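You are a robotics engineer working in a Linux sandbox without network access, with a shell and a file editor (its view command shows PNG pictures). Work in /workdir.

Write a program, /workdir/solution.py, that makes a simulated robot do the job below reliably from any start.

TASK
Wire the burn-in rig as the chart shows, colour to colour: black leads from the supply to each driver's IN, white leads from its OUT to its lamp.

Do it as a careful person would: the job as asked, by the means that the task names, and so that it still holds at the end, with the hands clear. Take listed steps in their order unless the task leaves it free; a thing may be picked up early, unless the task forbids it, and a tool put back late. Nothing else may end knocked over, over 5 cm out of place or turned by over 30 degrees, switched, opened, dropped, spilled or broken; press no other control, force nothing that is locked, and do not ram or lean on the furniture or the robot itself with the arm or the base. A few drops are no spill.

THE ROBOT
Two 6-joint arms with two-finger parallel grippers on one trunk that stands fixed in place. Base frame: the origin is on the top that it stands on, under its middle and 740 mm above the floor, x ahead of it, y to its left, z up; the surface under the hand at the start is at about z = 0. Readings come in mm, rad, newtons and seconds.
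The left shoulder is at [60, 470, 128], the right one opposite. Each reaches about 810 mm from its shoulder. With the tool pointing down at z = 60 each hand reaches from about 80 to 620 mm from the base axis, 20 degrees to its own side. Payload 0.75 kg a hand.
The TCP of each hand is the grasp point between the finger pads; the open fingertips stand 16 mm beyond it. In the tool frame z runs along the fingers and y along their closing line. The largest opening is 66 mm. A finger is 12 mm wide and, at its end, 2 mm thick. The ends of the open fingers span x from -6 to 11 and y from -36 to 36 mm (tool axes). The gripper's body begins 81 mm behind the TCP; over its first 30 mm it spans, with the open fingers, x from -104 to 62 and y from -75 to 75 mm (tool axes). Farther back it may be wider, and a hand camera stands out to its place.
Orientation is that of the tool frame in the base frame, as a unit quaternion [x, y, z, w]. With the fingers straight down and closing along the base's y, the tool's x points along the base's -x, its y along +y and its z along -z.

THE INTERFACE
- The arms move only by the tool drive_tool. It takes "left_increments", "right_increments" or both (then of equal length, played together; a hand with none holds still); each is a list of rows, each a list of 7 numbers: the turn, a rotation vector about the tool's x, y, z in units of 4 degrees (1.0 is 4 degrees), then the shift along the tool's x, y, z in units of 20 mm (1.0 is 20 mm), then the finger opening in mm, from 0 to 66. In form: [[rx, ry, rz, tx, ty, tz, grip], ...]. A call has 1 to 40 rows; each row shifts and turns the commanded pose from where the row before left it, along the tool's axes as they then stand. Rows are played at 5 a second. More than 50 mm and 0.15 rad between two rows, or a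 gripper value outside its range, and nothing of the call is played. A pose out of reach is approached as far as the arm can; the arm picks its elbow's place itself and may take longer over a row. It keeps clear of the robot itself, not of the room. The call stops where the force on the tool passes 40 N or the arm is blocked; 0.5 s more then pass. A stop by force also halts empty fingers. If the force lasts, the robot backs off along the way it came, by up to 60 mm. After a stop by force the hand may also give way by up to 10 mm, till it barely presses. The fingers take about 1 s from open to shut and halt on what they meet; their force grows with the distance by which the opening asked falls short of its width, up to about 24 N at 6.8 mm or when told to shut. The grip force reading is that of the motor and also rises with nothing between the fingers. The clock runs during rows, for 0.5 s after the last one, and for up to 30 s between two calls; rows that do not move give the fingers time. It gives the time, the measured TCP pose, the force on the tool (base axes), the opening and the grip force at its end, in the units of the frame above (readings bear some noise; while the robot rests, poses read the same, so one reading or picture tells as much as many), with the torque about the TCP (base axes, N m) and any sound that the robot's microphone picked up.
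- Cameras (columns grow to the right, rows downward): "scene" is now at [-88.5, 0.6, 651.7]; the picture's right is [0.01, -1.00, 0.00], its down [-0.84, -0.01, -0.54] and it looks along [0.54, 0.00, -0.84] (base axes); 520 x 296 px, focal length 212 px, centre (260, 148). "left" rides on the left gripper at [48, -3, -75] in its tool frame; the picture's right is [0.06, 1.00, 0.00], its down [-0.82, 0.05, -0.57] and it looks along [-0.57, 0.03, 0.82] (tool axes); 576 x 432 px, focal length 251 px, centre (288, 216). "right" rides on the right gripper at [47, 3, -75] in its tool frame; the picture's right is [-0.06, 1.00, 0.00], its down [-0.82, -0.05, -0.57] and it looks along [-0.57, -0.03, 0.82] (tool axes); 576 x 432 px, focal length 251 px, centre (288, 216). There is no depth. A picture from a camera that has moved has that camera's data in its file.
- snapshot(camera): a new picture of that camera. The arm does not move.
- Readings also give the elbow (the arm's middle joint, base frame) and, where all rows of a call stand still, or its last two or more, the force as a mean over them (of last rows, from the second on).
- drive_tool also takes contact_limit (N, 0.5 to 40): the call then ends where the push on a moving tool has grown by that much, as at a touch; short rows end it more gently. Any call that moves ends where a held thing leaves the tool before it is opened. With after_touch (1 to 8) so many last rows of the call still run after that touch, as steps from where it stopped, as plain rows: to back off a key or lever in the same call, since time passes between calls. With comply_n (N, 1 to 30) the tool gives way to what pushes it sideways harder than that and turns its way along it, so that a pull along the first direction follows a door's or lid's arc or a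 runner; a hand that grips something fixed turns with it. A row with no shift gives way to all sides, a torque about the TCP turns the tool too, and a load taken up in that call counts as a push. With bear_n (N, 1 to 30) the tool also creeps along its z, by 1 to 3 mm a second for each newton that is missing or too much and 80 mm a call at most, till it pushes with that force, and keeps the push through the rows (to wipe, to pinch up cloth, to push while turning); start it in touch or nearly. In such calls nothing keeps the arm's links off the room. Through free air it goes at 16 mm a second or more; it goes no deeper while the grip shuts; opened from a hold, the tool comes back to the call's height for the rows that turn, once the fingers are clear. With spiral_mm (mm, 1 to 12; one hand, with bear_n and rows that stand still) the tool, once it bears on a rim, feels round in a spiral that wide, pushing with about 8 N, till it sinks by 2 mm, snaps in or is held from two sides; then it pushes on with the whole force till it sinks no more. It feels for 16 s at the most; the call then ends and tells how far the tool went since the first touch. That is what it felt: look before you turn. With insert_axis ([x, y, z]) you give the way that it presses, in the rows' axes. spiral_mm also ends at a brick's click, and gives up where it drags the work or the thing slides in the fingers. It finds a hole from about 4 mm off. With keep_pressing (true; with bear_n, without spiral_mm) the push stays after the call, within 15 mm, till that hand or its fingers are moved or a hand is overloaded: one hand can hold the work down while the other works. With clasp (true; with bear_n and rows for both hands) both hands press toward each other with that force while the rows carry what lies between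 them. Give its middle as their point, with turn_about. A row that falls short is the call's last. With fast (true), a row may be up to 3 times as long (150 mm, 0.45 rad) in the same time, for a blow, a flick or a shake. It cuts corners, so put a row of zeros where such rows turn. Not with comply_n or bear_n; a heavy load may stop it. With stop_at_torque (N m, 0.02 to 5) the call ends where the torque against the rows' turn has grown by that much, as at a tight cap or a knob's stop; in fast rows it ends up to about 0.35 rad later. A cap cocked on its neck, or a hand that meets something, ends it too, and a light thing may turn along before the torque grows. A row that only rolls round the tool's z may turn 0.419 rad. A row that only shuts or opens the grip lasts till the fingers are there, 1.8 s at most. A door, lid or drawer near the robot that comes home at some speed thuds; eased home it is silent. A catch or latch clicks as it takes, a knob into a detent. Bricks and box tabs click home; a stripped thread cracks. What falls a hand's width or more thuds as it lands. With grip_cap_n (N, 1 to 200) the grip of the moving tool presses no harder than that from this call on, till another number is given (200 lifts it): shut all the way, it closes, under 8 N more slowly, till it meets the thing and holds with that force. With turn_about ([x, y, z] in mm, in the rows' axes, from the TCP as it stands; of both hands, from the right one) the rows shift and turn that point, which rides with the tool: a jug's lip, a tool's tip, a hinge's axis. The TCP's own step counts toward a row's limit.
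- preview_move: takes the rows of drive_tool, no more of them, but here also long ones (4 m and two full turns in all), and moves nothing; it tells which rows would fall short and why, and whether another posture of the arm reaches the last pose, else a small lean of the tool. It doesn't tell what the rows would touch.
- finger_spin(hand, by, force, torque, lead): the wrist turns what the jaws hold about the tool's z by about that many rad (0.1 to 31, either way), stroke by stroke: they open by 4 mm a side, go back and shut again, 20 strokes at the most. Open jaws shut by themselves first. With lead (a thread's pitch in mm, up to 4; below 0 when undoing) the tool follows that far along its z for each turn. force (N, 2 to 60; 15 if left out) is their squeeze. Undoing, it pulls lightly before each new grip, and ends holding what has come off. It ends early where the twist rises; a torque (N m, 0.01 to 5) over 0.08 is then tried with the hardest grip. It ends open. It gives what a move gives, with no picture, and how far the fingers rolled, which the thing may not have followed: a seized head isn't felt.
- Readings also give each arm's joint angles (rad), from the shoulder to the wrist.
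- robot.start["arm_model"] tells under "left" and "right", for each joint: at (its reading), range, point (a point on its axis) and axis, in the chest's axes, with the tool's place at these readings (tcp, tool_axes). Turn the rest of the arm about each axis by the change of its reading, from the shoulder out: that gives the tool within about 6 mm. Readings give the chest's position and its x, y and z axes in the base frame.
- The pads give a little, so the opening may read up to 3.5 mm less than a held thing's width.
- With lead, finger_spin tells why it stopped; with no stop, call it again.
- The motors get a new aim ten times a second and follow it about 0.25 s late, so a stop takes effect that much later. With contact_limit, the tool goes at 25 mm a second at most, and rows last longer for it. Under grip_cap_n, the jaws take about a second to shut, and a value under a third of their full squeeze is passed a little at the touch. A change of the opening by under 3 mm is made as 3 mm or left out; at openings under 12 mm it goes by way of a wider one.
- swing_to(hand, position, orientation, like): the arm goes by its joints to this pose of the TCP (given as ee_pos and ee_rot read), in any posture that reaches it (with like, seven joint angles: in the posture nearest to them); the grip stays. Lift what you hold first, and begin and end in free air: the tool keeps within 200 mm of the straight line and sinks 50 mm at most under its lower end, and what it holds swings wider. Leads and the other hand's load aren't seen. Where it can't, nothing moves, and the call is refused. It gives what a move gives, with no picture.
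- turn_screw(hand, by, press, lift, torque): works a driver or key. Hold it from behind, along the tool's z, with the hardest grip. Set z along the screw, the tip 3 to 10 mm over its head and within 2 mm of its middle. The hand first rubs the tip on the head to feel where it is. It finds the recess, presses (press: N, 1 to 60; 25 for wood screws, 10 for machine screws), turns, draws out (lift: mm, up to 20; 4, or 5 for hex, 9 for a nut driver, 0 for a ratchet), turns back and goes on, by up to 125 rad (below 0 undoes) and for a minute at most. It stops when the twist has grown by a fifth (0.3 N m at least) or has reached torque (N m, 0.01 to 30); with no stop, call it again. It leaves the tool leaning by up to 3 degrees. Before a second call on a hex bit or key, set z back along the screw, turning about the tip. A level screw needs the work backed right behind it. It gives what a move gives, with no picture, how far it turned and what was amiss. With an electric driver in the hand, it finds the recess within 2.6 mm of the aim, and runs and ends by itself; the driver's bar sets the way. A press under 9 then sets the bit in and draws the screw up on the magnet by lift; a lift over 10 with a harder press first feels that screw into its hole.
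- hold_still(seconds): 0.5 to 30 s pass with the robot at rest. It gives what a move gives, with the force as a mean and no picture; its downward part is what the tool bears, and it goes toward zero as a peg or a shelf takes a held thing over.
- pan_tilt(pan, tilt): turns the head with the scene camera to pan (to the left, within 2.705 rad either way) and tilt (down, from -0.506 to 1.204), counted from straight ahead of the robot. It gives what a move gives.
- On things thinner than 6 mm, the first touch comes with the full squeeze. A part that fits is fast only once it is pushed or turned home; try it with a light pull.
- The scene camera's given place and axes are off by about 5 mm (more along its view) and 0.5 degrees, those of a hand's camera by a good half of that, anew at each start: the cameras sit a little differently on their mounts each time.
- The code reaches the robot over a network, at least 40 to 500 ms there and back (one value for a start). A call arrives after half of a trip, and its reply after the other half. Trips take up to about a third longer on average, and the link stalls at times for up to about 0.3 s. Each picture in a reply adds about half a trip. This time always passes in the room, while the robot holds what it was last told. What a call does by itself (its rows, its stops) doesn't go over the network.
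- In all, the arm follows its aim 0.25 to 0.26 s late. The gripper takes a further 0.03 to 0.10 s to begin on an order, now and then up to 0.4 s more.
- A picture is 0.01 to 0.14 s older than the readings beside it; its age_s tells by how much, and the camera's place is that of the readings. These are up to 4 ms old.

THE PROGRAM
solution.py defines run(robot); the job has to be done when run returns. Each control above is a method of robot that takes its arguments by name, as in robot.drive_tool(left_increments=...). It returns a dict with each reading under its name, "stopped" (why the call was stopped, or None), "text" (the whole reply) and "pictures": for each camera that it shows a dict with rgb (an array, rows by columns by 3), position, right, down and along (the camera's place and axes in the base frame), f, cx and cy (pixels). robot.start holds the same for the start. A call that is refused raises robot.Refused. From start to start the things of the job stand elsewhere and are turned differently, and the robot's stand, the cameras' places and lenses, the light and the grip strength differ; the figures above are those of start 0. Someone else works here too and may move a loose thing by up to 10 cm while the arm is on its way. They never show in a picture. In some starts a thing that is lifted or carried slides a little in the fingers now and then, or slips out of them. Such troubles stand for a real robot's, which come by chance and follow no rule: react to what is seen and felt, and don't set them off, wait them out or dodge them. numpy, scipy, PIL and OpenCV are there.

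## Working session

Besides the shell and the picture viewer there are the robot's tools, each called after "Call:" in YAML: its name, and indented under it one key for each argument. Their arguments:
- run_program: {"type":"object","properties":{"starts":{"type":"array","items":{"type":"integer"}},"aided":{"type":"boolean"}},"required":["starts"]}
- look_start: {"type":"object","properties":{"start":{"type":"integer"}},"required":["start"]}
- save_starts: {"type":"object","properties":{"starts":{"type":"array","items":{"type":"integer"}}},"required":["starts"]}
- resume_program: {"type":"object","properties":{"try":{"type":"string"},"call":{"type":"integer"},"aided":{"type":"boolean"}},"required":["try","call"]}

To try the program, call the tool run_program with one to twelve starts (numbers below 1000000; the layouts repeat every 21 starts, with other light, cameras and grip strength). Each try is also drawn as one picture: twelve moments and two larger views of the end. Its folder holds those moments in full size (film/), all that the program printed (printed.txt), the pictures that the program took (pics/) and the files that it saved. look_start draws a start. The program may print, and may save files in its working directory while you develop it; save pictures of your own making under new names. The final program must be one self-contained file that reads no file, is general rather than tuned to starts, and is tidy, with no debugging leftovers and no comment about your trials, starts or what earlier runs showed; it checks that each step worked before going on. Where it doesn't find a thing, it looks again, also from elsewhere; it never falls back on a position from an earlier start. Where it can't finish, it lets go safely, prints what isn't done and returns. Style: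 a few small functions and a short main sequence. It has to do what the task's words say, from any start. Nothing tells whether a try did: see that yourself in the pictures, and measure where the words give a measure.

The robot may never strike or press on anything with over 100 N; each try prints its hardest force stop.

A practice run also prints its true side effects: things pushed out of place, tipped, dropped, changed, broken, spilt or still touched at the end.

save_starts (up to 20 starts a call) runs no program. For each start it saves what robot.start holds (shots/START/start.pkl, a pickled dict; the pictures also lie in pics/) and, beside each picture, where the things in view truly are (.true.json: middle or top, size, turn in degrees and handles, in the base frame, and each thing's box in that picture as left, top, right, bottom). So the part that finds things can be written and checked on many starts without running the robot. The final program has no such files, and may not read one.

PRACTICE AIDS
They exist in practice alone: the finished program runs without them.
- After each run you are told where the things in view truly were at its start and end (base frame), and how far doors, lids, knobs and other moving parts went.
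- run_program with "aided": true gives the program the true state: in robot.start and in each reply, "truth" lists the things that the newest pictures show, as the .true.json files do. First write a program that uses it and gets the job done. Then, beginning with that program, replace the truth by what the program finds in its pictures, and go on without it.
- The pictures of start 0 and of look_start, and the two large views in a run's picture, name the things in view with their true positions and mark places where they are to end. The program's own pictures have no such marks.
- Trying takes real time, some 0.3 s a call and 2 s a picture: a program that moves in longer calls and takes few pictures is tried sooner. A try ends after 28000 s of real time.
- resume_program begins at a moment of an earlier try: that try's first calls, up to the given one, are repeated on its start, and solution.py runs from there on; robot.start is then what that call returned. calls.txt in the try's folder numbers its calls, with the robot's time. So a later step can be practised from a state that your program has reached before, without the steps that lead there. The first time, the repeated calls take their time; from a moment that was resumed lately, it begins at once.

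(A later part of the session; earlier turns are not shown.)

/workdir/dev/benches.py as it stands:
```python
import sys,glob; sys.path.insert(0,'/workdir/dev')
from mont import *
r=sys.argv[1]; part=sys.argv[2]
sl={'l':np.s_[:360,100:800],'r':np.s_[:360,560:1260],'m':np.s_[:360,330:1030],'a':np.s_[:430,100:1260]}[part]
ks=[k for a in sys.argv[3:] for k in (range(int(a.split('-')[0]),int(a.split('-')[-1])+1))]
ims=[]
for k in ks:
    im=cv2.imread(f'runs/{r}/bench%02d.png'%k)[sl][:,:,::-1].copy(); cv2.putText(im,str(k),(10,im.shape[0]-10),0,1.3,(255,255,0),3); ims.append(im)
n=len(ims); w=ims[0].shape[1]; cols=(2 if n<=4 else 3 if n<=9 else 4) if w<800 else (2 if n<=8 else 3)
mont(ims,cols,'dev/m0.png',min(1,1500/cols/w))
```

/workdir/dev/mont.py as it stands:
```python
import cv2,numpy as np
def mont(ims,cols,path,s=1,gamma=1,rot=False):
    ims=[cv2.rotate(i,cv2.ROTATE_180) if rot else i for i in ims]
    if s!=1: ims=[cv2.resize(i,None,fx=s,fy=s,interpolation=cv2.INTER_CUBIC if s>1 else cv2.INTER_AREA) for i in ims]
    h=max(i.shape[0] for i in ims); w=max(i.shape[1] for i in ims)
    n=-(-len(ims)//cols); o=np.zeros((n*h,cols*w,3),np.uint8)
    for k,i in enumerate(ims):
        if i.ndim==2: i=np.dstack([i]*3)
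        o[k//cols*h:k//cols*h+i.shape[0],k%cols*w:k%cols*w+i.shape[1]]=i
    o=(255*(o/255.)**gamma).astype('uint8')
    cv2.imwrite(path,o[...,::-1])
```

Call:
run_program:
  starts: [37,32,35,18,40,29,21,22,23,26]
  aided: true

```text
start 37: the program ran to its end; ended at 3381 s after 2188 calls; force stops 0; side effects: none; picture: runs/033_start37/film.png
truly, at the start (base frame, mm): black lead middle [336.0, 196.0, 4.0]; round plug middle [285.0, 343.0, 6.0], turned 11.0 degrees; round plug middle [400.0, 54.0, 6.0], turned -157.0 degrees; black lead middle [371.0, -181.0, 3.0]; round plug middle [386.0, -25.0, 6.0], turned -5.0 degrees; round plug middle [366.0, -336.0, 8.0], turned -172.0 degrees; black lead middle [360.0, 169.0, 3.0]; round plug middle [367.0, 319.0, 6.0], turned 15.0 degrees; round plug middle [341.0, 18.0, 6.0], turned -172.0 degrees; black lead middle [338.0, -294.0, 3.0]; round plug middle [365.0, -141.0, 6.0], turned -13.0 degrees; round plug middle [336.0, -450.0, 7.0], turned -174.0 degrees; white lead middle [146.0, 198.0, 3.0]; flat plug middle [188.0, 375.0, 6.0], turned -2.0 degrees; flat plug middle [106.0, 21.0, 6.0], turned -175.0 degrees; white lead middle [258.0, -217.0, 3.0]
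truly, at the end (base frame, mm): black lead middle [338.0, 64.0, 25.0]; round plug middle [407.0, -29.0, 36.0], turned -90.0 degrees; black lead middle [325.0, -133.0, 18.0]; round plug middle [407.0, -113.0, 36.0], turned -90.0 degrees; round plug middle [407.0, -167.0, 36.0], turned -90.0 degrees; black lead middle [328.0, 61.0, 19.0]; round plug middle [406.0, 68.0, 36.0], turned -93.0 degrees; round plug middle [407.0, 13.0, 36.0], turned -90.0 degrees; black lead middle [344.0, -165.0, 20.0]; round plug middle [407.0, -71.0, 37.0], turned -90.0 degrees; white lead middle [314.0, 276.0, 17.0]; flat plug middle [407.0, 199.0, 35.0], turned -90.0 degrees; white lead middle [308.0, -333.0, 17.0]; flat plug middle [406.0, -299.0, 35.0], turned -91.0 degrees; flat plug middle [406.0, -369.0, 36.0], turned -89.0 degrees; white lead middle [314.0, 189.0, 17.0]
All eight leads are plugged in.

start 32: the program ran to its end; ended at 3102 s after 1791 calls; force stops 0; side effects: none; picture: runs/033_start32/film.png
truly, at the start (base frame, mm): black lead middle [359.0, 172.0, 3.0]; round plug middle [359.0, 328.0, 6.0], turned -1.0 degrees; round plug middle [356.0, 15.0, 6.0], turned 179.0 degrees; black lead middle [289.0, -278.0, 3.0]; round plug middle [287.0, -122.0, 6.0], turned 0.0 degrees; round plug middle [289.0, -434.0, 6.0], turned -180.0 degrees; black lead middle [315.0, 129.0, 3.0]; round plug middle [322.0, 285.0, 6.0], turned -3.0 degrees; round plug middle [305.0, -27.0, 6.0], turned 177.0 degrees; black lead middle [383.0, -141.0, 3.0]; round plug middle [400.0, 14.0, 6.0], turned -6.0 degrees; round plug middle [363.0, -296.0, 6.0], turned 171.0 degrees; white lead middle [149.0, 179.0, 3.0]; flat plug middle [145.0, 365.0, 6.0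], turned 1.0 degrees; flat plug middle [150.0, -7.0, 6.0], turned -179.0 degrees; white lead middle [187.0, -339.0, 3.0]
truly, at the end (base frame, mm): black lead middle [323.0, 48.0, 23.0]; round plug middle [407.0, 67.0, 36.0], turned -91.0 degrees; round plug middle [407.0, 13.0, 36.0], turned -91.0 degrees; black lead middle [338.0, -165.0, 23.0]; round plug middle [407.0, -71.0, 36.0], turned -89.0 degrees; black lead middle [338.0, 64.0, 23.0]; round plug middle [407.0, -29.0, 36.0], turned -91.0 degrees; black lead middle [357.0, -114.0, 18.0]; round plug middle [407.0, -113.0, 36.0], turned -90.0 degrees; white lead middle [319.0, 294.0, 18.0]; flat plug middle [406.0, 353.0, 35.0], turned -90.0 degrees; white lead middle [308.0, -334.0, 18.0]; flat plug middle [407.0, -299.0, 36.0], turned -90.0 degrees; flat plug middle [406.0, -369.0, 35.0], turned -90.0 degrees; white lead middle [315.0, 189.0, 16.0]; white lead middle [332.0, -330.0, 21.0]
All eight leads are plugged in.

start 35: the program ran to its end; ended at 3007 s after 2176 calls; force stops 0; side effects: none; picture: runs/033_start35/film.png
truly, at the start (base frame, mm): black lead middle [386.0, 151.0, 3.0]; round plug middle [383.0, 307.0, 6.0], turned 1.0 degrees; round plug middle [387.0, -5.0, 6.0], turned -179.0 degrees; black lead middle [361.0, -237.0, 3.0]; round plug middle [359.0, -81.0, 6.0], turned 0.0 degrees; round plug middle [361.0, -394.0, 7.0], turned -178.0 degrees; black lead middle [329.0, 210.0, 3.0]; round plug middle [283.0, 359.0, 6.0], turned 16.0 degrees; round plug middle [372.0, 59.0, 6.0], turned -164.0 degrees; black lead middle [368.0, -304.0, 3.0]; round plug middle [409.0, -154.0, 6.0], turned -15.0 degrees; round plug middle [325.0, -454.0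, 6.0], turned 165.0 degrees; white lead middle [149.0, 69.0, 3.0]; flat plug middle [192.0, 249.0, 6.0], turned -12.0 degrees; flat plug middle [104.0, -111.0, 6.0], turned 172.0 degrees; white lead middle [237.0, -162.0, 3.0]
truly, at the end (base frame, mm): black lead middle [323.0, 46.0, 19.0]; round plug middle [407.0, 67.0, 35.0], turned -90.0 degrees; round plug middle [407.0, 13.0, 36.0], turned -90.0 degrees; black lead middle [323.0, -145.0, 22.0]; black lead middle [337.0, 63.0, 26.0]; round plug middle [407.0, -29.0, 36.0], turned -90.0 degrees; black lead middle [338.0, -164.0, 22.0]; white lead middle [314.0, 276.0, 16.0]; flat plug middle [407.0, 199.0, 35.0], turned -90.0 degrees; white lead middle [330.0, -333.0, 24.0]; flat plug middle [407.0, -453.0, 35.0], turned -90.0 degrees; white lead middle [315.0, 188.0, 17.0]; flat plug middle [407.0, 109.0, 36.0], turned -90.0 degrees; white lead middle [308.0, -336.0, 16.0]; flat plug middle [407.0, -299.0, 35.0], turned -90.0 degrees; flat plug middle [406.0, -370.0, 35.0], turned -89.0 degrees
Looking again: the plug does not go into the red lamp's socket for the white lead
All eight leads are plugged in.

start 18: the program ran to its end; ended at 2885 s after 1709 calls; force stops 0; side effects: none; picture: runs/033_start18/film.png
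truly, at the start (base frame, mm): black lead middle [334.0, 228.0, 3.0]; round plug middle [290.0, 377.0, 6.0], turned 7.0 degrees; round plug middle [377.0, 79.0, 6.0], turned -169.0 degrees; black lead middle [365.0, -235.0, 4.0]; round plug middle [364.0, -81.0, 6.0], turned -8.0 degrees; round plug middle [346.0, -387.0, 6.0], turned 162.0 degrees; black lead middle [306.0, 197.0, 4.0]; round plug middle [338.0, 349.0, 6.0], turned -19.0 degrees; round plug middle [290.0, 42.0, 6.0], turned 175.0 degrees; black lead middle [361.0, -151.0, 3.0]; round plug middle [401.0, -2.0, 6.0], turned -5.0 degrees; round plug middle [326.0, -301.0, 6.0], turned -180.0 degrees; white lead middle [187.0, 317.0, 3.0]; flat plug middle [185.0, 503.0, 6.0], turned 0.0 degrees; flat plug middle [185.0, 131.0, 6.0], turned 180.0 degrees; white lead middle [215.0, -254.0, 3.0]
truly, at the end (base frame, mm): black lead middle [324.0, 146.0, 19.0]; round plug middle [407.0, 167.0, 36.0], turned -90.0 degrees; black lead middle [323.0, -47.0, 24.0]; round plug middle [407.0, -13.0, 36.0], turned -90.0 degrees; round plug middle [407.0, -67.0, 36.0], turned -90.0 degrees; black lead middle [336.0, 165.0, 25.0]; round plug middle [407.0, 71.0, 36.0], turned -90.0 degrees; round plug middle [407.0, 257.0, 36.0], turned -90.0 degrees; black lead middle [336.0, -65.0, 25.0]; round plug middle [407.0, 29.0, 36.0], turned -89.0 degrees; round plug middle [407.0, -157.0, 36.0], turned 64.0 degrees; white lead middle [314.0, 382.0, 17.0]; flat plug middle [406.0, 299.0, 35.0], turned -90.0 degrees; flat plug middle [407.0, 453.0, 36.0], turned -90.0 degrees; white lead middle [332.0, -230.0, 24.0]; flat plug middle [407.0, -109.0, 36.0], turned -90.0 degrees
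All eight leads are plugged in.

start 40: the program ran to its end; ended at 5943 s after 3147 calls; force stops 0; side effects: none; picture: runs/033_start40/film.png
truly, at the start (base frame, mm): black lead middle [378.0, 224.0, 4.0]; round plug middle [383.0, 380.0, 8.0], turned -2.0 degrees; round plug middle [371.0, 68.0, 6.0], turned 179.0 degrees; black lead middle [281.0, -78.0, 3.0]; round plug middle [284.0, 78.0, 6.0], turned -2.0 degrees; round plug middle [275.0, -234.0, 6.0], turned 178.0 degrees; black lead middle [345.0, 302.0, 3.0]; round plug middle [363.0, 457.0, 6.0], turned -10.0 degrees; round plug middle [327.0, 147.0, 6.0], turned 174.0 degrees; black lead middle [314.0, -184.0, 3.0]; round plug middle [297.0, -29.0, 6.0], turned 6.0 degrees; round plug middle [327.0, -340.0, 6.0], turned -174.0 degrees; white lead middle [172.0, 308.0, 3.0]; flat plug middle [203.0, 492.0, 6.0], turned -10.0 degrees; flat plug middle [138.0, 125.0, 6.0], turned 170.0 degrees; white lead middle [221.0, -253.0, 3.0]
truly, at the end (base frame, mm): black lead middle [328.0, 137.0, 26.0]; round plug middle [407.0, 167.0, 36.0], turned -90.0 degrees; black lead middle [337.0, -64.0, 27.0]; round plug middle [407.0, 29.0, 36.0], turned -89.0 degrees; black lead middle [339.0, 166.0, 20.0]; round plug middle [407.0, 71.0, 36.0], turned -90.0 degrees; black lead middle [324.0, -47.0, 20.0]; round plug middle [407.0, -13.0, 36.0], turned -90.0 degrees; round plug middle [407.0, -67.0, 36.0], turned -90.0 degrees; white lead middle [314.0, 377.0, 18.0]; flat plug middle [407.0, 453.0, 36.0], turned -90.0 degrees; white lead middle [309.0, -235.0, 19.0]; flat plug middle [407.0, -199.0, 36.0], turned -90.0 degrees; white lead middle [315.0, 291.0, 17.0];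 flat plug middle [407.0, 209.0, 36.0], turned -90.0 degrees; white lead middle [334.0, -234.0, 21.0]
Looking again: a flat plug lay on its side
Looking again: a flat plug lay on its side
Looking again: a flat plug lay on its side
Looking again: a flat plug lay on its side
Looking again: a flat plug lay on its side
Looking again: a flat plug lay on its side
Looking again: a flat plug lay on its side
Looking again: a flat plug lay on its side
Looking again: a flat plug lay on its side
All eight leads are plugged in.

start 29: the program ran to its end; ended at 2219 s after 1472 calls; force stops 0; side effects: none; picture: runs/033_start29/film.png
truly, at the start (base frame, mm): black lead middle [385.0, 254.0, 3.0]; round plug middle [387.0, 410.0, 6.0], turned -1.0 degrees; round plug middle [381.0, 98.0, 6.0], turned 179.0 degrees; black lead middle [185.0, -62.0, 3.0]; round plug middle [151.0, 91.0, 6.0], turned 12.0 degrees; round plug middle [216.0, -215.0, 6.0], turned -168.0 degrees; black lead middle [342.0, 321.0, 3.0]; round plug middle [357.0, 477.0, 6.0], turned -6.0 degrees; round plug middle [325.0, 166.0, 6.0], turned 174.0 degrees; black lead middle [326.0, -76.0, 3.0]; round plug middle [343.0, 80.0, 6.0], turned -6.0 degrees; round plug middle [305.0, -231.0, 6.0], turned 173.0 degrees; white lead middle [302.0, 270.0, 3.0]; flat plug middle [314.0, 455.0, 6.0], turned -4.0 degrees; flat plug middle [287.0, 84.0, 6.0], turned 176.0 degrees; white lead middle [248.0, -251.0, 3.0]
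truly, at the end (base frame, mm): black lead middle [324.0, 148.0, 18.0]; round plug middle [407.0, 167.0, 36.0], turned -90.0 degrees; round plug middle [407.0, 113.0, 36.0], turned -90.0 degrees; black lead middle [322.0, -37.0, 27.0]; round plug middle [407.0, -13.0, 37.0], turned -90.0 degrees; round plug middle [407.0, -67.0, 36.0], turned -90.0 degrees; black lead middle [339.0, 167.0, 26.0]; round plug middle [407.0, 257.0, 35.0], turned -90.0 degrees; round plug middle [407.0, 71.0, 36.0], turned -90.0 degrees; black lead middle [336.0, -64.0, 26.0]; round plug middle [407.0, 29.0, 36.0], turned 11.0 degrees; round plug middle [407.0, -157.0, 36.0], turned 135.0 degrees; white lead middle [314.0, 288.0, 18.0]; flat plug middle [407.0, 369.0, 36.0], turned -90.0 degrees; flat plug middle [406.0, 209.0, 35.0], turned -90.0 degrees; white lead middle [308.0, -233.0, 19.0]
All eight leads are plugged in.

start 21: the program crashed; ended at 1519 s after 792 calls; force stops 0; side effects: none; picture: runs/033_start21/film.png
truly, at the start (base frame, mm): black lead middle [369.0, 313.0, 3.0]; round plug middle [366.0, 469.0, 6.0], turned 0.0 degrees; round plug middle [368.0, 156.0, 6.0], turned -180.0 degrees; black lead middle [337.0, -60.0, 3.0]; round plug middle [381.0, 89.0, 6.0], turned -17.0 degrees; round plug middle [289.0, -209.0, 6.0], turned 163.0 degrees; black lead middle [315.0, 214.0, 3.0]; round plug middle [347.0, 367.0, 6.0], turned -12.0 degrees; round plug middle [281.0, 61.0, 6.0], turned 168.0 degrees; black lead middle [395.0, -129.0, 3.0]; round plug middle [394.0, 27.0, 6.0], turned 0.0 degrees; round plug middle [393.0, -285.0, 6.0], turned 180.0 degrees; white lead middle [80.0, 152.0, 3.0]; flat plug middle [39.0, 333.0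, 6.0], turned 12.0 degrees; flat plug middle [115.0, -31.0, 6.0], turned -167.0 degrees; white lead middle [142.0, -76.0, 4.0]
truly, at the end (base frame, mm): black lead middle [259.0, -197.0, 18.0]; round plug middle [407.0, -157.0, 36.0], turned -90.0 degrees; round plug middle [118.0, -261.0, 6.0], turned 118.0 degrees; black lead middle [217.0, 119.0, 3.0]; round plug middle [271.0, 256.0, 6.0], turned -29.0 degrees; round plug middle [272.0, 19.0, 6.0], turned -98.0 degrees; black lead middle [323.0, -47.0, 21.0]; round plug middle [407.0, -13.0, 36.0], turned -90.0 degrees; round plug middle [407.0, -67.0, 36.0], turned -90.0 degrees; white lead middle [80.0, 152.0, 3.0]; flat plug middle [39.0, 333.0, 6.0], turned 12.0 degrees; flat plug middle [115.0, -31.0, 6.0], turned -168.0 degrees; white lead middle [142.0, -76.0, 4.0]; flat plug middle [78.0, 99.0, 6.0], turned 20.0 degrees; flat plug middle [201.0, -252.0, 6.0], turned -162.0 degrees; white lead middle [271.0, 359.0, 3.0]
Traceback (most recent call last):
  File "/workdir/dev/wrap.py", line 83, in run
    try: G['run'](R())
         ~~~~~~~~^^^^^
  File "<string>", line 1166, in run
  File "<string>", line 1148, in wire
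  File "/workdir/dev/wrap.py", line 20, in w
    try: r=f(*a,**k)
           ~^^^^^^^^
  File "<string>", line 1108, in advance
  File "<string>", line 948, in jobs
  File "/workdir/dev/wrap.py", line 59, in piles
    S.piles=list(fp(*a))
            ~~~~^^^^^^^^
  File "<string>", line 695, in find_piles
  File "<string>", line 662, in views_across
  File "<string>", line 212, in above
  File "/workdir/dev/wrap.py", line 24, in w
    if after: after(r,*a,**k)
              ~~~~~^^^^^^^^^^
  File "/workdir/dev/wrap.py", line 37, in <lambda>
    wrap(Arm,'take',took); wrap(Arm,'drive'); wrap(Arm,'gets_through',lambda r,arm,*g:r or say('  no way',arm.side[0],g[1],g[-1])); wrap(Arm,'move')
                                                                                                                      ~^^^
IndexError: tuple index out of range

start 22: the program ran to its end; ended at 2533 s after 1599 calls; force stops 0; side effects: none; picture: runs/033_start22/film.png
truly, at the start (base frame, mm): black lead middle [404.0, 172.0, 3.0]; round plug middle [402.0, 328.0, 6.0], turned 0.0 degrees; round plug middle [402.0, 16.0, 6.0], turned 180.0 degrees; black lead middle [272.0, -103.0, 3.0]; round plug middle [286.0, 52.0, 6.0], turned -6.0 degrees; round plug middle [255.0, -259.0, 6.0], turned 174.0 degrees; black lead middle [380.0, 333.0, 3.0]; round plug middle [372.0, 489.0, 6.0], turned 2.0 degrees; round plug middle [385.0, 176.0, 6.0], turned -178.0 degrees; black lead middle [359.0, -64.0, 3.0]; round plug middle [335.0, 91.0, 6.0], turned 8.0 degrees; round plug middle [380.0, -218.0, 6.0], turned -172.0 degrees; white lead middle [233.0, 300.0, 3.0]; flat plug middle [273.0, 482.0, 6.0], turned -13.0 degrees; flat plug middle [190.0, 119.0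, 6.0], turned 167.0 degrees; white lead middle [189.0, -208.0, 3.0]
truly, at the end (base frame, mm): black lead middle [339.0, 164.0, 21.0]; round plug middle [407.0, 71.0, 36.0], turned -90.0 degrees; black lead middle [338.0, -64.0, 25.0]; round plug middle [407.0, 29.0, 36.0], turned -90.0 degrees; round plug middle [407.0, -157.0, 36.0], turned -90.0 degrees; black lead middle [326.0, 133.0, 28.0]; black lead middle [322.0, -46.0, 25.0]; round plug middle [407.0, -13.0, 36.0], turned -90.0 degrees; round plug middle [407.0, -67.0, 37.0], turned -90.0 degrees; white lead middle [313.0, 375.0, 17.0]; flat plug middle [406.0, 452.0, 35.0], turned -88.0 degrees; white lead middle [330.0, -231.0, 27.0]; flat plug middle [407.0, -110.0, 36.0], turned -90.0 degrees; flat plug middle [407.0, -353.0, 36.0], turned -90.0 degrees; white lead middle [315.0, 289.0, 16.0]; flat plug middle [407.0, 209.0, 35.0], turned -90.0 degrees
All eight leads are plugged in.

start 23: the program ran to its end; ended at 2703 s after 1711 calls; force stops 0; side effects: none; picture: runs/033_start23/film.png
truly, at the start (base frame, mm): black lead middle [292.0, 149.0, 3.0]; round plug middle [279.0, 303.0, 6.0], turned -4.0 degrees; round plug middle [292.0, -6.0, 6.0], turned 175.0 degrees; black lead middle [377.0, -303.0, 4.0]; round plug middle [335.0, -152.0, 6.0], turned 15.0 degrees; round plug middle [408.0, -456.0, 6.0], turned -174.0 degrees; black lead middle [393.0, 133.0, 3.0]; round plug middle [388.0, 290.0, 6.0], turned 1.0 degrees; round plug middle [395.0, -23.0, 6.0], turned -179.0 degrees; black lead middle [364.0, -239.0, 3.0]; round plug middle [382.0, -84.0, 6.0], turned -4.0 degrees; round plug middle [353.0, -395.0, 6.0], turned 179.0 degrees; white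 lead middle [282.0, 251.0, 4.0]; flat plug middle [333.0, 428.0, 6.0], turned -11.0 degrees; flat plug middle [250.0, 74.0, 6.0], turned -168.0 degrees; white lead middle [215.0, -359.0, 3.0]
truly, at the end (base frame, mm): black lead middle [336.0, 64.0, 25.0]; round plug middle [407.0, 157.0, 36.0], turned 47.0 degrees; round plug middle [406.0, -29.0, 36.0], turned -91.0 degrees; black lead middle [341.0, -165.0, 19.0]; round plug middle [407.0, -71.0, 36.0], turned -89.0 degrees; black lead middle [323.0, 48.0, 24.0]; round plug middle [407.0, 67.0, 36.0], turned -91.0 degrees; round plug middle [407.0, 13.0, 37.0], turned -90.0 degrees; black lead middle [380.0, -194.0, 36.0]; round plug middle [406.0, -115.0, 36.0], turned -84.0 degrees; round plug middle [404.0, -169.0, 36.0], turned -86.0 degrees; white lead middle [316.0, 196.0, 19.0]; flat plug middle [407.0, 269.0, 36.0], turned -90.0 degrees; flat plug middle [407.0, 109.0, 35.0], turned -90.0 degrees; white lead middle [330.0, -334.0, 26.0]; flat plug middle [406.0, -452.0, 36.0], turned -92.0 degrees
All eight leads are plugged in.

start 26: the program ran to its end; ended at 2753 s after 1924 calls; force stops 0; side effects: none; picture: runs/033_start26/film.png
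truly, at the start (base frame, mm): black lead middle [370.0, 287.0, 3.0]; round plug middle [374.0, 443.0, 6.0], turned -2.0 degrees; round plug middle [362.0, 131.0, 6.0], turned 178.0 degrees; black lead middle [280.0, -199.0, 4.0]; round plug middle [275.0, -43.0, 6.0], turned 3.0 degrees; round plug middle [280.0, -355.0, 6.0], turned -178.0 degrees; black lead middle [385.0, 143.0, 3.0]; round plug middle [389.0, 299.0, 6.0], turned -2.0 degrees; round plug middle [377.0, -13.0, 6.0], turned 178.0 degrees; black lead middle [357.0, -115.0, 3.0]; round plug middle [315.0, 35.0, 6.0], turned 15.0 degrees; round plug middle [397.0, -266.0, 6.0], turned -165.0 degrees; white lead middle [160.0, 255.0, 3.0]; flat plug middle [183.0, 439.0, 6.0], turned -8.0 degrees; flat plug middle [134.0, 71.0, 6.0], turned 172.0 degrees; white lead middle [124.0, -98.0, 3.0]
truly, at the end (base frame, mm): black lead middle [338.0, 165.0, 22.0]; round plug middle [407.0, 257.0, 36.0], turned -90.0 degrees; round plug middle [407.0, 71.0, 36.0], turned -91.0 degrees; black lead middle [322.0, -36.0, 25.0]; round plug middle [407.0, -13.0, 37.0], turned -90.0 degrees; round plug middle [407.0, -67.0, 36.0], turned -90.0 degrees; black lead middle [325.0, 134.0, 23.0]; round plug middle [407.0, 113.0, 36.0], turned -91.0 degrees; round plug middle [406.0, 167.0, 36.0], turned -91.0 degrees; black lead middle [338.0, -64.0, 24.0]; round plug middle [407.0, 29.0, 36.0], turned -90.0 degrees; round plug middle [407.0, -157.0, 36.0], turned -90.0 degrees; white lead middle [264.0, 372.0, 9.0]; flat plug middle [145.0, 380.0, 6.0], turned 22.0 degrees; flat plug middle [407.0, 453.0, 35.0], turned -90.0 degrees; white lead middle [308.0, -235.0, 18.0]
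Looking again: no lead can be taken hold of
Looking again: no lead can be taken hold of
Looking again: no lead can be taken hold of
Looking again: no lead can be taken hold of
Looking again: no lead can be taken hold of
Looking again: no lead can be taken hold of
Looking again: no lead can be taken hold of
Looking again: no lead can be taken hold of
Looking again: no lead can be taken hold of
Looking again: no lead can be taken hold of
Looking again: no lead can be taken hold of
Looking again: no lead can be taken hold of
Looking again: no lead can be taken hold of
Looking again: no lead can be taken hold of
Looking again: no lead can be taken hold of
Looking again: no lead can be taken hold of
Looking again: no lead can be taken hold of
Looking again: no lead can be taken hold of
Looking again: no lead can be taken hold of
Looking again: no lead can be taken hold of
Not done: no plug is in the green driver's socket for the white lead
```

```bash
cd /workdir && python3 dev/s.py 033
```

```text
033_start18 c25 f15  p p B B B B p p B B B B W W p W s W W s p W p W W 
      25:inspected 16; end real 1697 cpu 187
033_start21 c11 f5  p p p B B p B B p B  
      end real 833 cpu 101
033_start22 c25 f15  p p p p s B B B p B B B p p p B B W W W W W W W W 
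      25:inspected 16; end real 1603 cpu 199
033_start23 c24 f15  p p B s B B B p p B B B B W W W W W W p Wx(9) s s Wx 
      24:inspected 16; end real 1767 cpu 186
033_start26 c39 f15  p p p B B B B B B B B W W W W W W p W ! ! ! ! ! ! ! ! ! ! ! ! ! ! ! ! ! ! ! ! 
      20:no lead can be taken hold of; 21:no lead can be taken hold of; 22:no lead can be taken hold of; 23:no lead can be taken hold of; 24:no lead can be taken hold of; 25:no lead can be taken hold of; 26:no lead can be taken hold of; 27:no lead can be taken hold of; 28:no lead can be taken hold of; 28:inspected 15; 29:no lead can be taken hold of; 30:no lead can be taken hold of; 31:no lead can be taken hold of; 32:no lead can be taken hold of; 33:no lead can be taken hold of; 34:no lead can be taken hold of; 35:no lead can be taken hold of; 36:no lead can be taken hold of; 37:no lead can be taken hold of; 38:no lead can be taken hold of; 39:no lead can be taken hold of; end real 1767 cpu 194
033_start29 c20 f15  p B B B B p p B B B B W W W W W s W W W 
      20:inspected 16; end real 1369 cpu 161
033_start32 c28 f15  p p p p s B B B B p p s B B p B B W W W W p W W p W s W 
      28:inspected 16; end real 1895 cpu 210
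033_start35 c28 f15  p p p p p s B B B B p p p B B B B W Wxx! W W Wx W W p W s W 
      19:the plug does not go into the red lamp's socket for the white lead; 28:inspected 16; end real 1940 cpu 234
033_start37 c31 f15  p p B B p B B p p p p p B B p p p p p B p B W W W W W W p W W 
      31:inspected 16; end real 2026 cpu 245
033_start40 c48 f15  p p p p p B B p B B p p p p p p p p p p p p p s B B B B W W W W W! W! W! W! p W! W! W! W! p W! W W W s W 
      19:inspected 4; 33:a flat plug lay on its side; 34:a flat plug lay on its side; 35:a flat plug lay on its side; 36:a flat plug lay on its side; 38:a flat plug lay on its side; 39:a flat plug lay on its side; 40:a flat plug lay on its side; 41:a flat plug lay on its side; 41:inspected 12; 43:a flat plug lay on its side; 48:inspected 16; end real 2948 cpu 314
```

```bash
cd /workdir && sed -i "s/arm.side\[0\],g\[1\],g\[-1\]/arm.side[0],g[min(1,len(g)-1)],g[-1]/" dev/wrap.py && python3 dev/benches.py 033_start26 l 16-21 && sed -n '/== cycle 18 /,/== cycle 21/p' runs/033_start26/detail.txt | grep -v "height\|TROUBLE" | cut -c1-150 | head -40; ls dev/m0.png
```

```text
== cycle 18 filled 14 t 1661.5 call 1162 real 1171
  leads white 2 []
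  job l white plug [-286.7   19.2  -98. ] lean 0.0 -> shift [-226.8  -98.8  -88.7    0. ]
   close [1.8 0.2 0. ] crowding 0.01
   held 12.9 off [ 0.3 -1.6  0.2 -0.5  0.1  0. ]
== cycle 19 filled 14 t 1814.4 call 1211 real 1212
  leads white 2 []
  job l white plug [-226.   -96.8  -90. ] lean 0.0 -> 403 [-75 403   0   0]
   close [ 2.1 -2.1  0. ] crowding 0.04
   held 12.9 off [ 1.  -4.2  1.9 -0.1  0.1  0.1]
   in hand [ 2.2 -0.  12.9] -> [ 1.9  1.6 12.9] pitch 1 gap 12.9 hole [ 0.   0.9 -1. ]
   felt 0.9
   press True 7.5 [-1.9, 0.3, -2.7]
== cycle 20 filled 15 t 1927.2 call 1292 real 1279
  leads white 0 []
== cycle 21 filled 15 t 1946.6 call 1322 real 1298
dev/m0.png
```

View /workdir/dev/m0.png

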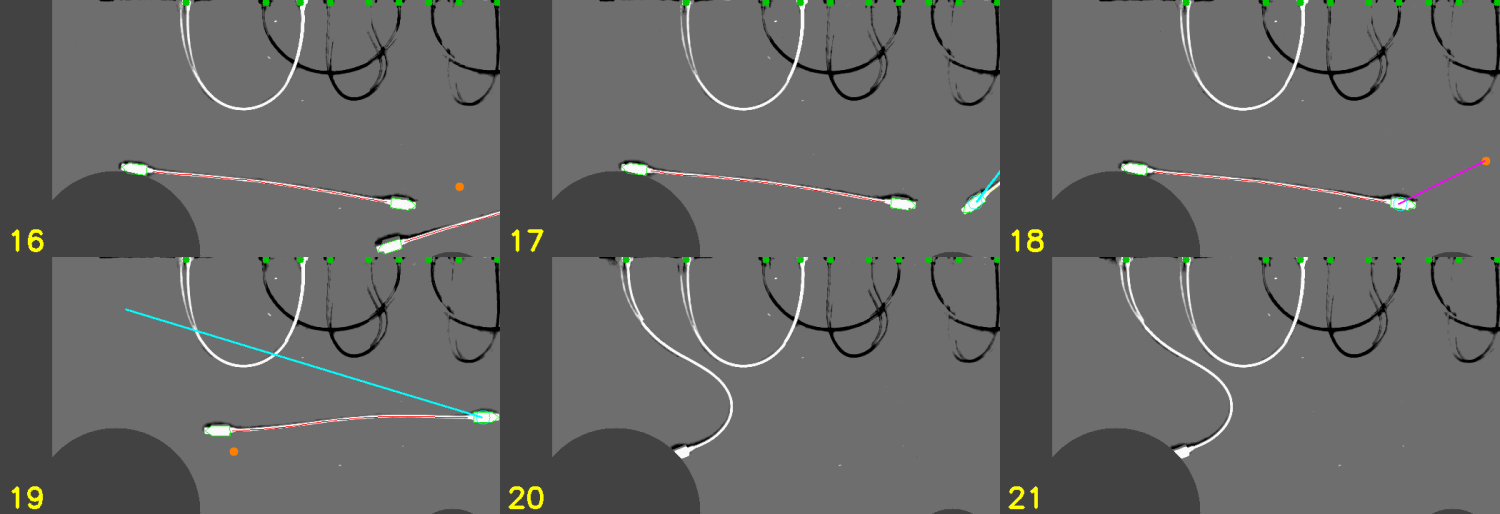

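```bash
cd /workdir && python3 dev/benches.py 033_start40 l 1-5 8-18 && ls dev/m0.png
```

```text
dev/m0.png
```

View /workdir/dev/m0.png

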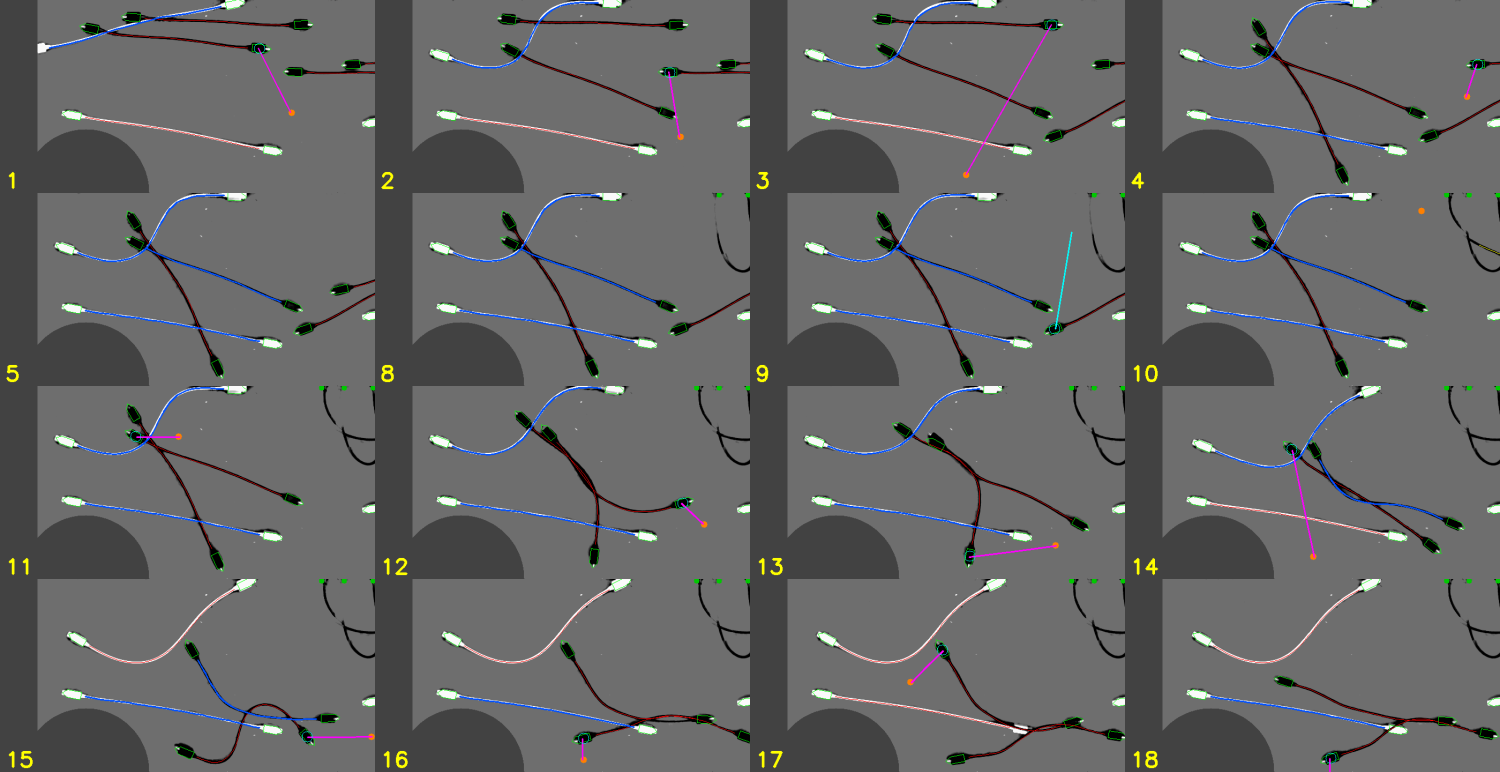

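```bash
cd /workdir && wc -l parts/*.py && cat parts/a_base.py parts/b_arm.py
```

```text
  136 parts/a_base.py
  188 parts/b_arm.py
  168 parts/c_rig.py
  207 parts/d_bench.py
   54 parts/e_fit.py
  198 parts/f_plan.py
  220 parts/g_act.py
 1171 total
"""Wires the burn-in rig: finds the sockets and the leads with the cameras, then seats one plug after another.

Lengths are in mm. Places are given in the rig's frame: x runs into the sockets, y along them, z up from the bench.
A stance is the place of a hand with its yaw, pitch and roll in degrees; at zero the fingers point straight down.
"""
from collections import namedtuple
from contextlib import suppress
from itertools import combinations, product

import cv2
import numpy as np
from scipy.optimize import least_squares
from scipy.spatial.transform import Rotation

Kind = namedtuple("Kind", "name shade cable tip")
BLACK = Kind("black", -1, 270, 22.5)
WHITE = Kind("white", 1, 330, 22.0)
OUTLINE = (12.4, 6.7, 5.6)
RELIEF = 22.0
CARRY_HEIGHT = 70

SOCKET_Y = (403, 319, 249, 207, 159, 117, 63, 21, -21, -63, -117, -159, -207, -249, -319, -403)
SOCKETS = np.array([[0, y, 36.0] for y in SOCKET_Y])
BACKS = SOCKETS[:, :2] - [35, 0]
TAKES = [BLACK if abs(y) in (21, 63, 117, 207) else WHITE for y in SOCKET_Y]
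HUES = {"red": 0, "yellow": 48, "green": 140, "blue": 220}
DOWN = np.diag([-1.0, 1.0, -1.0])


class Trouble(Exception):
    """A step did not work out."""


# Geometry

def spin(vector):
    return cv2.Rodrigues(np.asarray(vector, float))[0]


def turn_of(matrix):
    return Rotation.from_matrix(matrix).as_rotvec()


def frame(position, rotation=np.eye(3)):
    out = np.eye(4)
    out[:3, :3], out[:3, 3] = rotation, position
    return out


def carry(pose, points):
    return np.asarray(points, float) @ pose[:3, :3].T + pose[:3, 3]


def axes_of(yaw, pitch=0.0, roll=0.0):
    return Rotation.from_euler("ZYX", [yaw, -pitch, roll], degrees=True).as_matrix()


def pose_of(stance):
    return frame(stance[:3], axes_of(*stance[3:]) @ DOWN)


def stance_of(pose, about=0.0):
    yaw, pitch, roll = Rotation.from_matrix(pose[:3, :3] @ DOWN).as_euler("ZYX", degrees=True)
    return np.r_[pose[:3, 3], wrap(yaw, about), -pitch, roll]


def lifted(stance, height=CARRY_HEIGHT):
    return np.r_[stance[:2], height, stance[3:]]


def excess(value):
    return np.clip(value, 0, None)


def norm(vectors):
    return np.linalg.norm(vectors, axis=-1)


def unit(vectors):
    return vectors / norm(vectors)[..., None]


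def towards(degrees):
    return np.stack([np.cos(np.radians(degrees)), np.sin(np.radians(degrees))], -1)


def bearing(vectors):
    return np.degrees(np.arctan2(vectors[..., 1], vectors[..., 0]))


def wrap(degrees, about=0.0):
    return (degrees - about + 180) % 360 - 180 + about


def grid(*ranges):
    return np.stack(np.meshgrid(*ranges, indexing="ij"), -1).reshape(-1, len(ranges)).astype(float)


def lay(places, points):
    """Points of a thing's own plane, for each of its places (x, y, heading)."""
    places, points = np.asarray(places, float)[..., None, :], np.asarray(points, float)
    return places[..., :2] + points[:, :1] * towards(places[..., 2]) + points[:, 1:2] * towards(places[..., 2] + 90)


def sample(image, pixels):
    pixels = np.asarray(pixels, np.float32)
    count = pixels.size // 2
    padded = np.resize(pixels, (count // 1024 + 1, 1024, 2))
    values = cv2.remap(image, padded, None, cv2.INTER_LINEAR)
    return values.reshape(-1, *image.shape[2:])[:count].reshape(pixels.shape[:-1] + image.shape[2:])


class View:
    def __init__(self, picture):
        self.rgb, self.f = picture["rgb"], picture["f"]
        self.centre = np.array([picture["cx"], picture["cy"]]) - 0.5
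        self.pose = frame(picture["position"], np.column_stack([picture["right"], picture["down"], picture["along"]]))
        self.joints = self.gap = self.tool = None

    def pixels(self, points):
        local = (np.asarray(points, float) - self.pose[:3, 3]) @ self.pose[:3, :3]
        return local[..., :2] / np.maximum(local[..., 2:], 1e-3) * self.f + self.centre

    def rays(self, pixels):
        flat = (np.asarray(pixels, float) - self.centre) / self.f
        return unit(np.concatenate([flat, np.ones_like(flat[..., :1])], -1)) @ self.pose[:3, :3].T

    def weights(self):
        """How much each pixel tells of the bench: most straight below, nothing where the fingers are."""
        rows, columns = self.rgb.shape[:2]
        rays = self.rays(np.dstack(np.meshgrid(np.arange(1.5, columns, 4), np.arange(1.5, rows, 4))))
        lens, local = carry(np.linalg.inv(self.tool), self.pose[:3, 3]), rays @ self.tool[:3, :3]
        at_tips = lens + local * (16 - lens[2]) / local[..., 2:]
        free = (at_tips[..., 0] > 14) | (np.abs(at_tips[..., 1]) < self.gap / 2 - 4)
        steep = excess(-rays[..., 2] - 0.55) ** 4 * (free & (local[..., 2] > 0))
        return cv2.resize(steep.astype(np.float32), (columns, rows), interpolation=cv2.INTER_NEAREST)


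# The arms

class Arm:
    """An arm with its camera. Its readings are corrected by the fitted offsets of the joints, and its commands
    run ahead of the joints by the lag that weight, friction and push cause."""
    USED = [0, 1, 3, 4, 5, 6]
    SAG = np.radians([0, -1.1, -0.15, 0, -0.1, 0])
    FRICTION = np.radians([0.21, 1.05, 0.4, 0.26, 0.3, 0.3])
    STIFFNESS = np.array([130e3, 80e3, 300e3, 50e3, 120e3, 8e3])

    def __init__(self, robot, side):
        self.robot, self.side, self.sign = robot, side, 1 if side == "left" else -1
        model, chest = robot.start["arm_model"][side], np.array(robot.start["chest position"])
        axes, points, self.zero, self.limits = (np.array(model[key])[self.USED] for key in ("axis", "point", "at", "range"))
        self.axes, self.points = unit(axes), points + chest
        self.tool = frame(model["tcp"] + chest, Rotation.from_matrix(np.transpose(model["tool_axes"])).as_matrix())
        self.base, self.offsets, self.mount_error = np.eye(4), np.zeros(6), np.zeros(6)
        self.grip, self.heard = 66, ""
        self.take(robot.start)
        self.mount = np.linalg.inv(self.pose) @ View(robot.start["pictures"][side]).pose
        self.anchor()

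    def take(self, reply):
        self.reply, self.gap = reply, reply[self.side + "_finger_gap"]
        read = frame(reply[self.side + "_ee_pos"], Rotation.from_quat(reply[self.side + "_ee_rot"]).as_matrix())
        self.joints = self.inverse(self.base @ read, np.array(reply[self.side + "_joint angles"])[self.USED])

    def forward(self, joints):
        """The tool's pose and its Jacobian."""
        pose, screws = self.base, []
        for axis, point, angle in zip(self.axes, self.points, joints - self.zero):
            screws.append((pose[:3, :3] @ axis, carry(pose, point)))
            turn = spin(axis * angle)
            pose = pose @ frame(point - turn @ point, turn)
        pose = pose @ self.tool
        axes, points = np.array(screws).transpose(1, 0, 2)
        return pose, np.hstack([np.cross(axes, pose[:3, 3] - points), axes]).T

    def inverse(self, pose, joints):
        for _ in range(30):
            now, jacobian = self.forward(joints)
            error = np.r_[pose[:3, 3] - now[:3, 3], turn_of(pose[:3, :3] @ now[:3, :3].T)]
            step = np.linalg.lstsq(jacobian, error, rcond=None)[0]
            joints = joints + step * min(1.0, 0.4 / (np.abs(step).max() + 1e-12))
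            if np.abs(step).max() < 1e-4:
                return joints
        raise Trouble("a pose is out of reach")

    @property
    def pose(self):
        return self.forward(self.joints + self.offsets)[0]

    @property
    def stance(self):
        return stance_of(self.pose, self.sign * np.degrees(self.joints[5] - self.joints[0]))

    @property
    def foot(self):
        return carry(self.base, self.points[0])[:2]

    def swivel(self, places):
        """The first joint's angle in degrees for a hand at these places."""
        return -self.sign * bearing(places[..., :2] - self.foot)

    def station(self, ahead, aside, height, yaw=0, pitch=0):
        """A stance given from the robot's base, toward this arm's side."""
        return np.r_[carry(self.base, [ahead, self.sign * aside, height]), self.sign * yaw, pitch, 0]

    def above(self, spot):
        """A stance from which to look at a spot (x, y, yaw) closely."""
        out = spot[:2] - self.foot
        stances = [np.r_[self.foot + unit(out) * np.clip(norm(out), least, 555), 100, spot[2], 0, 0]
                   for least in (190, 215, 240)]
        return next(filter(self.gets_through, stances[:-1]), stances[-1])

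    def path(self, start, goal, step):
        """Stances on the straight way, bent round the arm's own foot."""
        change = goal - start
        stances = np.linspace(start, goal, int(max(norm(change[:3]) / step, norm(change[3:]) * 5 / max(step, 35))) + 2)
        out = stances[:, :2] - self.foot
        nearest = min(200, *norm(out[[0, -1]]))
        stances[:, :2] = self.foot + unit(out) * np.maximum(norm(out), nearest)[:, None]
        return stances[1:]

    def reaches(self, stance):
        swivel = self.swivel(stance)
        seed = np.radians([swivel, 20, 90, 0, 75, swivel + self.sign * stance[3]])
        try:
            joints = self.inverse(pose_of(stance), seed)
        except Trouble:
            return False
        spare = np.minimum(joints - self.limits[:, 0], self.limits[:, 1] - joints)
        return joints[2] > 0.5 and spare.min() > 0.12 and norm(stance[:2] - self.foot) > 150

    def locate(self, view):
        view.tool = self.forward(view.joints + self.offsets)[0]
        view.pose = view.tool @ self.mount @ frame(self.mount_error[:3], spin(self.mount_error[3:]))
        return view

    def look(self):
        view = View(self.robot.snapshot(camera=self.side)["pictures"][self.side])
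        view.joints = self.inverse(self.base @ view.pose @ np.linalg.inv(self.mount), self.joints)
        view.gap = self.gap
        return self.locate(view)

    def order(self, control, **arguments):
        try:
            self.take(getattr(self.robot, control)(**arguments))
        except self.robot.Refused as refusal:
            raise Trouble(f"the {self.side} arm refused: {refusal}") from refusal
        self.heard += str(self.reply.get("heard"))

    def anchor(self):
        """Makes the commanded pose a known one again."""
        aim, place = self.forward(self.joints)[0], self.reply[self.side + "_ee_pos"]
        self.order("swing_to", hand=self.side, position=place, orientation=self.reply[self.side + "_ee_rot"])
        self.aim, self.bias = aim, self.SAG.copy()

    def aims(self, stances, push=(0, 0, 0)):
        """The poses to command so that the hand passes through these stances, pushing with that force."""
        joints, lead, aims = self.joints + self.offsets, np.zeros(6), []
        for stance in stances:
            before, joints = joints, self.inverse(pose_of(stance), joints)
            lead = np.clip(lead + (joints - before) / np.radians(0.1), -1, 1)
            give = push @ self.forward(joints)[1][:3] / self.STIFFNESS
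            aims.append(self.forward(joints - self.offsets + self.bias + lead * self.FRICTION + give)[0])
        return aims

    def rows(self, aims, scale=1):
        rows = []
        for before, aim in zip([self.aim, *aims], aims):
            step = np.linalg.inv(before) @ aim
            turn = turn_of(step[:3, :3])
            count = int(max(norm(step[:3, 3]) / 45, norm(turn) / 0.14) / scale) + 1
            rows += [[*np.degrees(turn) / count / 4, *spin(-turn * k / count) @ step[:3, 3] / count / 20, self.grip]
                     for k in range(count)]
        return np.reshape(rows, (-1, 7)).tolist()

    def drive(self, aims, rest=1):
        rows = self.rows(aims) + [[0, 0, 0, 0, 0, 0, self.grip]] * rest
        self.aim = [self.aim, *aims][-1]
        for first in range(0, len(rows), 40):
            self.order("drive_tool", **{self.side + "_increments": rows[first:first + 40]})
            if self.reply["stopped"] or "short" in self.reply["text"]:
                self.aim, self.bias = self.forward(self.joints)[0], np.zeros(6)
                raise Trouble(f"the {self.side} arm did not get there: {self.reply['stopped'] or 'it fell short'}")

    def way(self, goals, step):
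        return np.vstack([self.path(*leg, step) for leg in zip([self.stance, *goals], goals)])

    def gets_through(self, *goals):
        """Whether the robot itself finds this way within reach and clear of its own body."""
        try:
            rows = self.rows(self.aims(self.way(goals, 160)), scale=6)
            return "short" not in self.robot.preview_move(**{self.side + "_increments": rows})["text"]
        except (Trouble, self.robot.Refused):
            return False

    def move(self, *goals, step=35, push=(0, 0, 0), rest=1):
        self.drive(self.aims(self.way(goals, step), push), rest)
        if norm(self.stance - goals[-1]) > 30:
            raise Trouble(f"the {self.side} arm is held up")

    def settle(self, goal, tolerance=1.0, step=10):
        self.move(goal, step=step)
        for _ in range(8):
            if norm((self.stance - goal)[:3]) < tolerance:
                break
            self.move(goal)
            behind = self.inverse(pose_of(goal), self.joints) - self.offsets - self.joints
            self.bias += 0.5 * np.clip(behind, -0.02, 0.02)

    def ease(self):
        self.move(self.stance)

    def fingers(self, opening, rest=5):
        self.grip = opening
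        self.drive([], rest)

    @property
    def home(self):
        return self.station(250, 420, 300)

    def park(self):
        self.grip = 66
        self.move(self.home)
```

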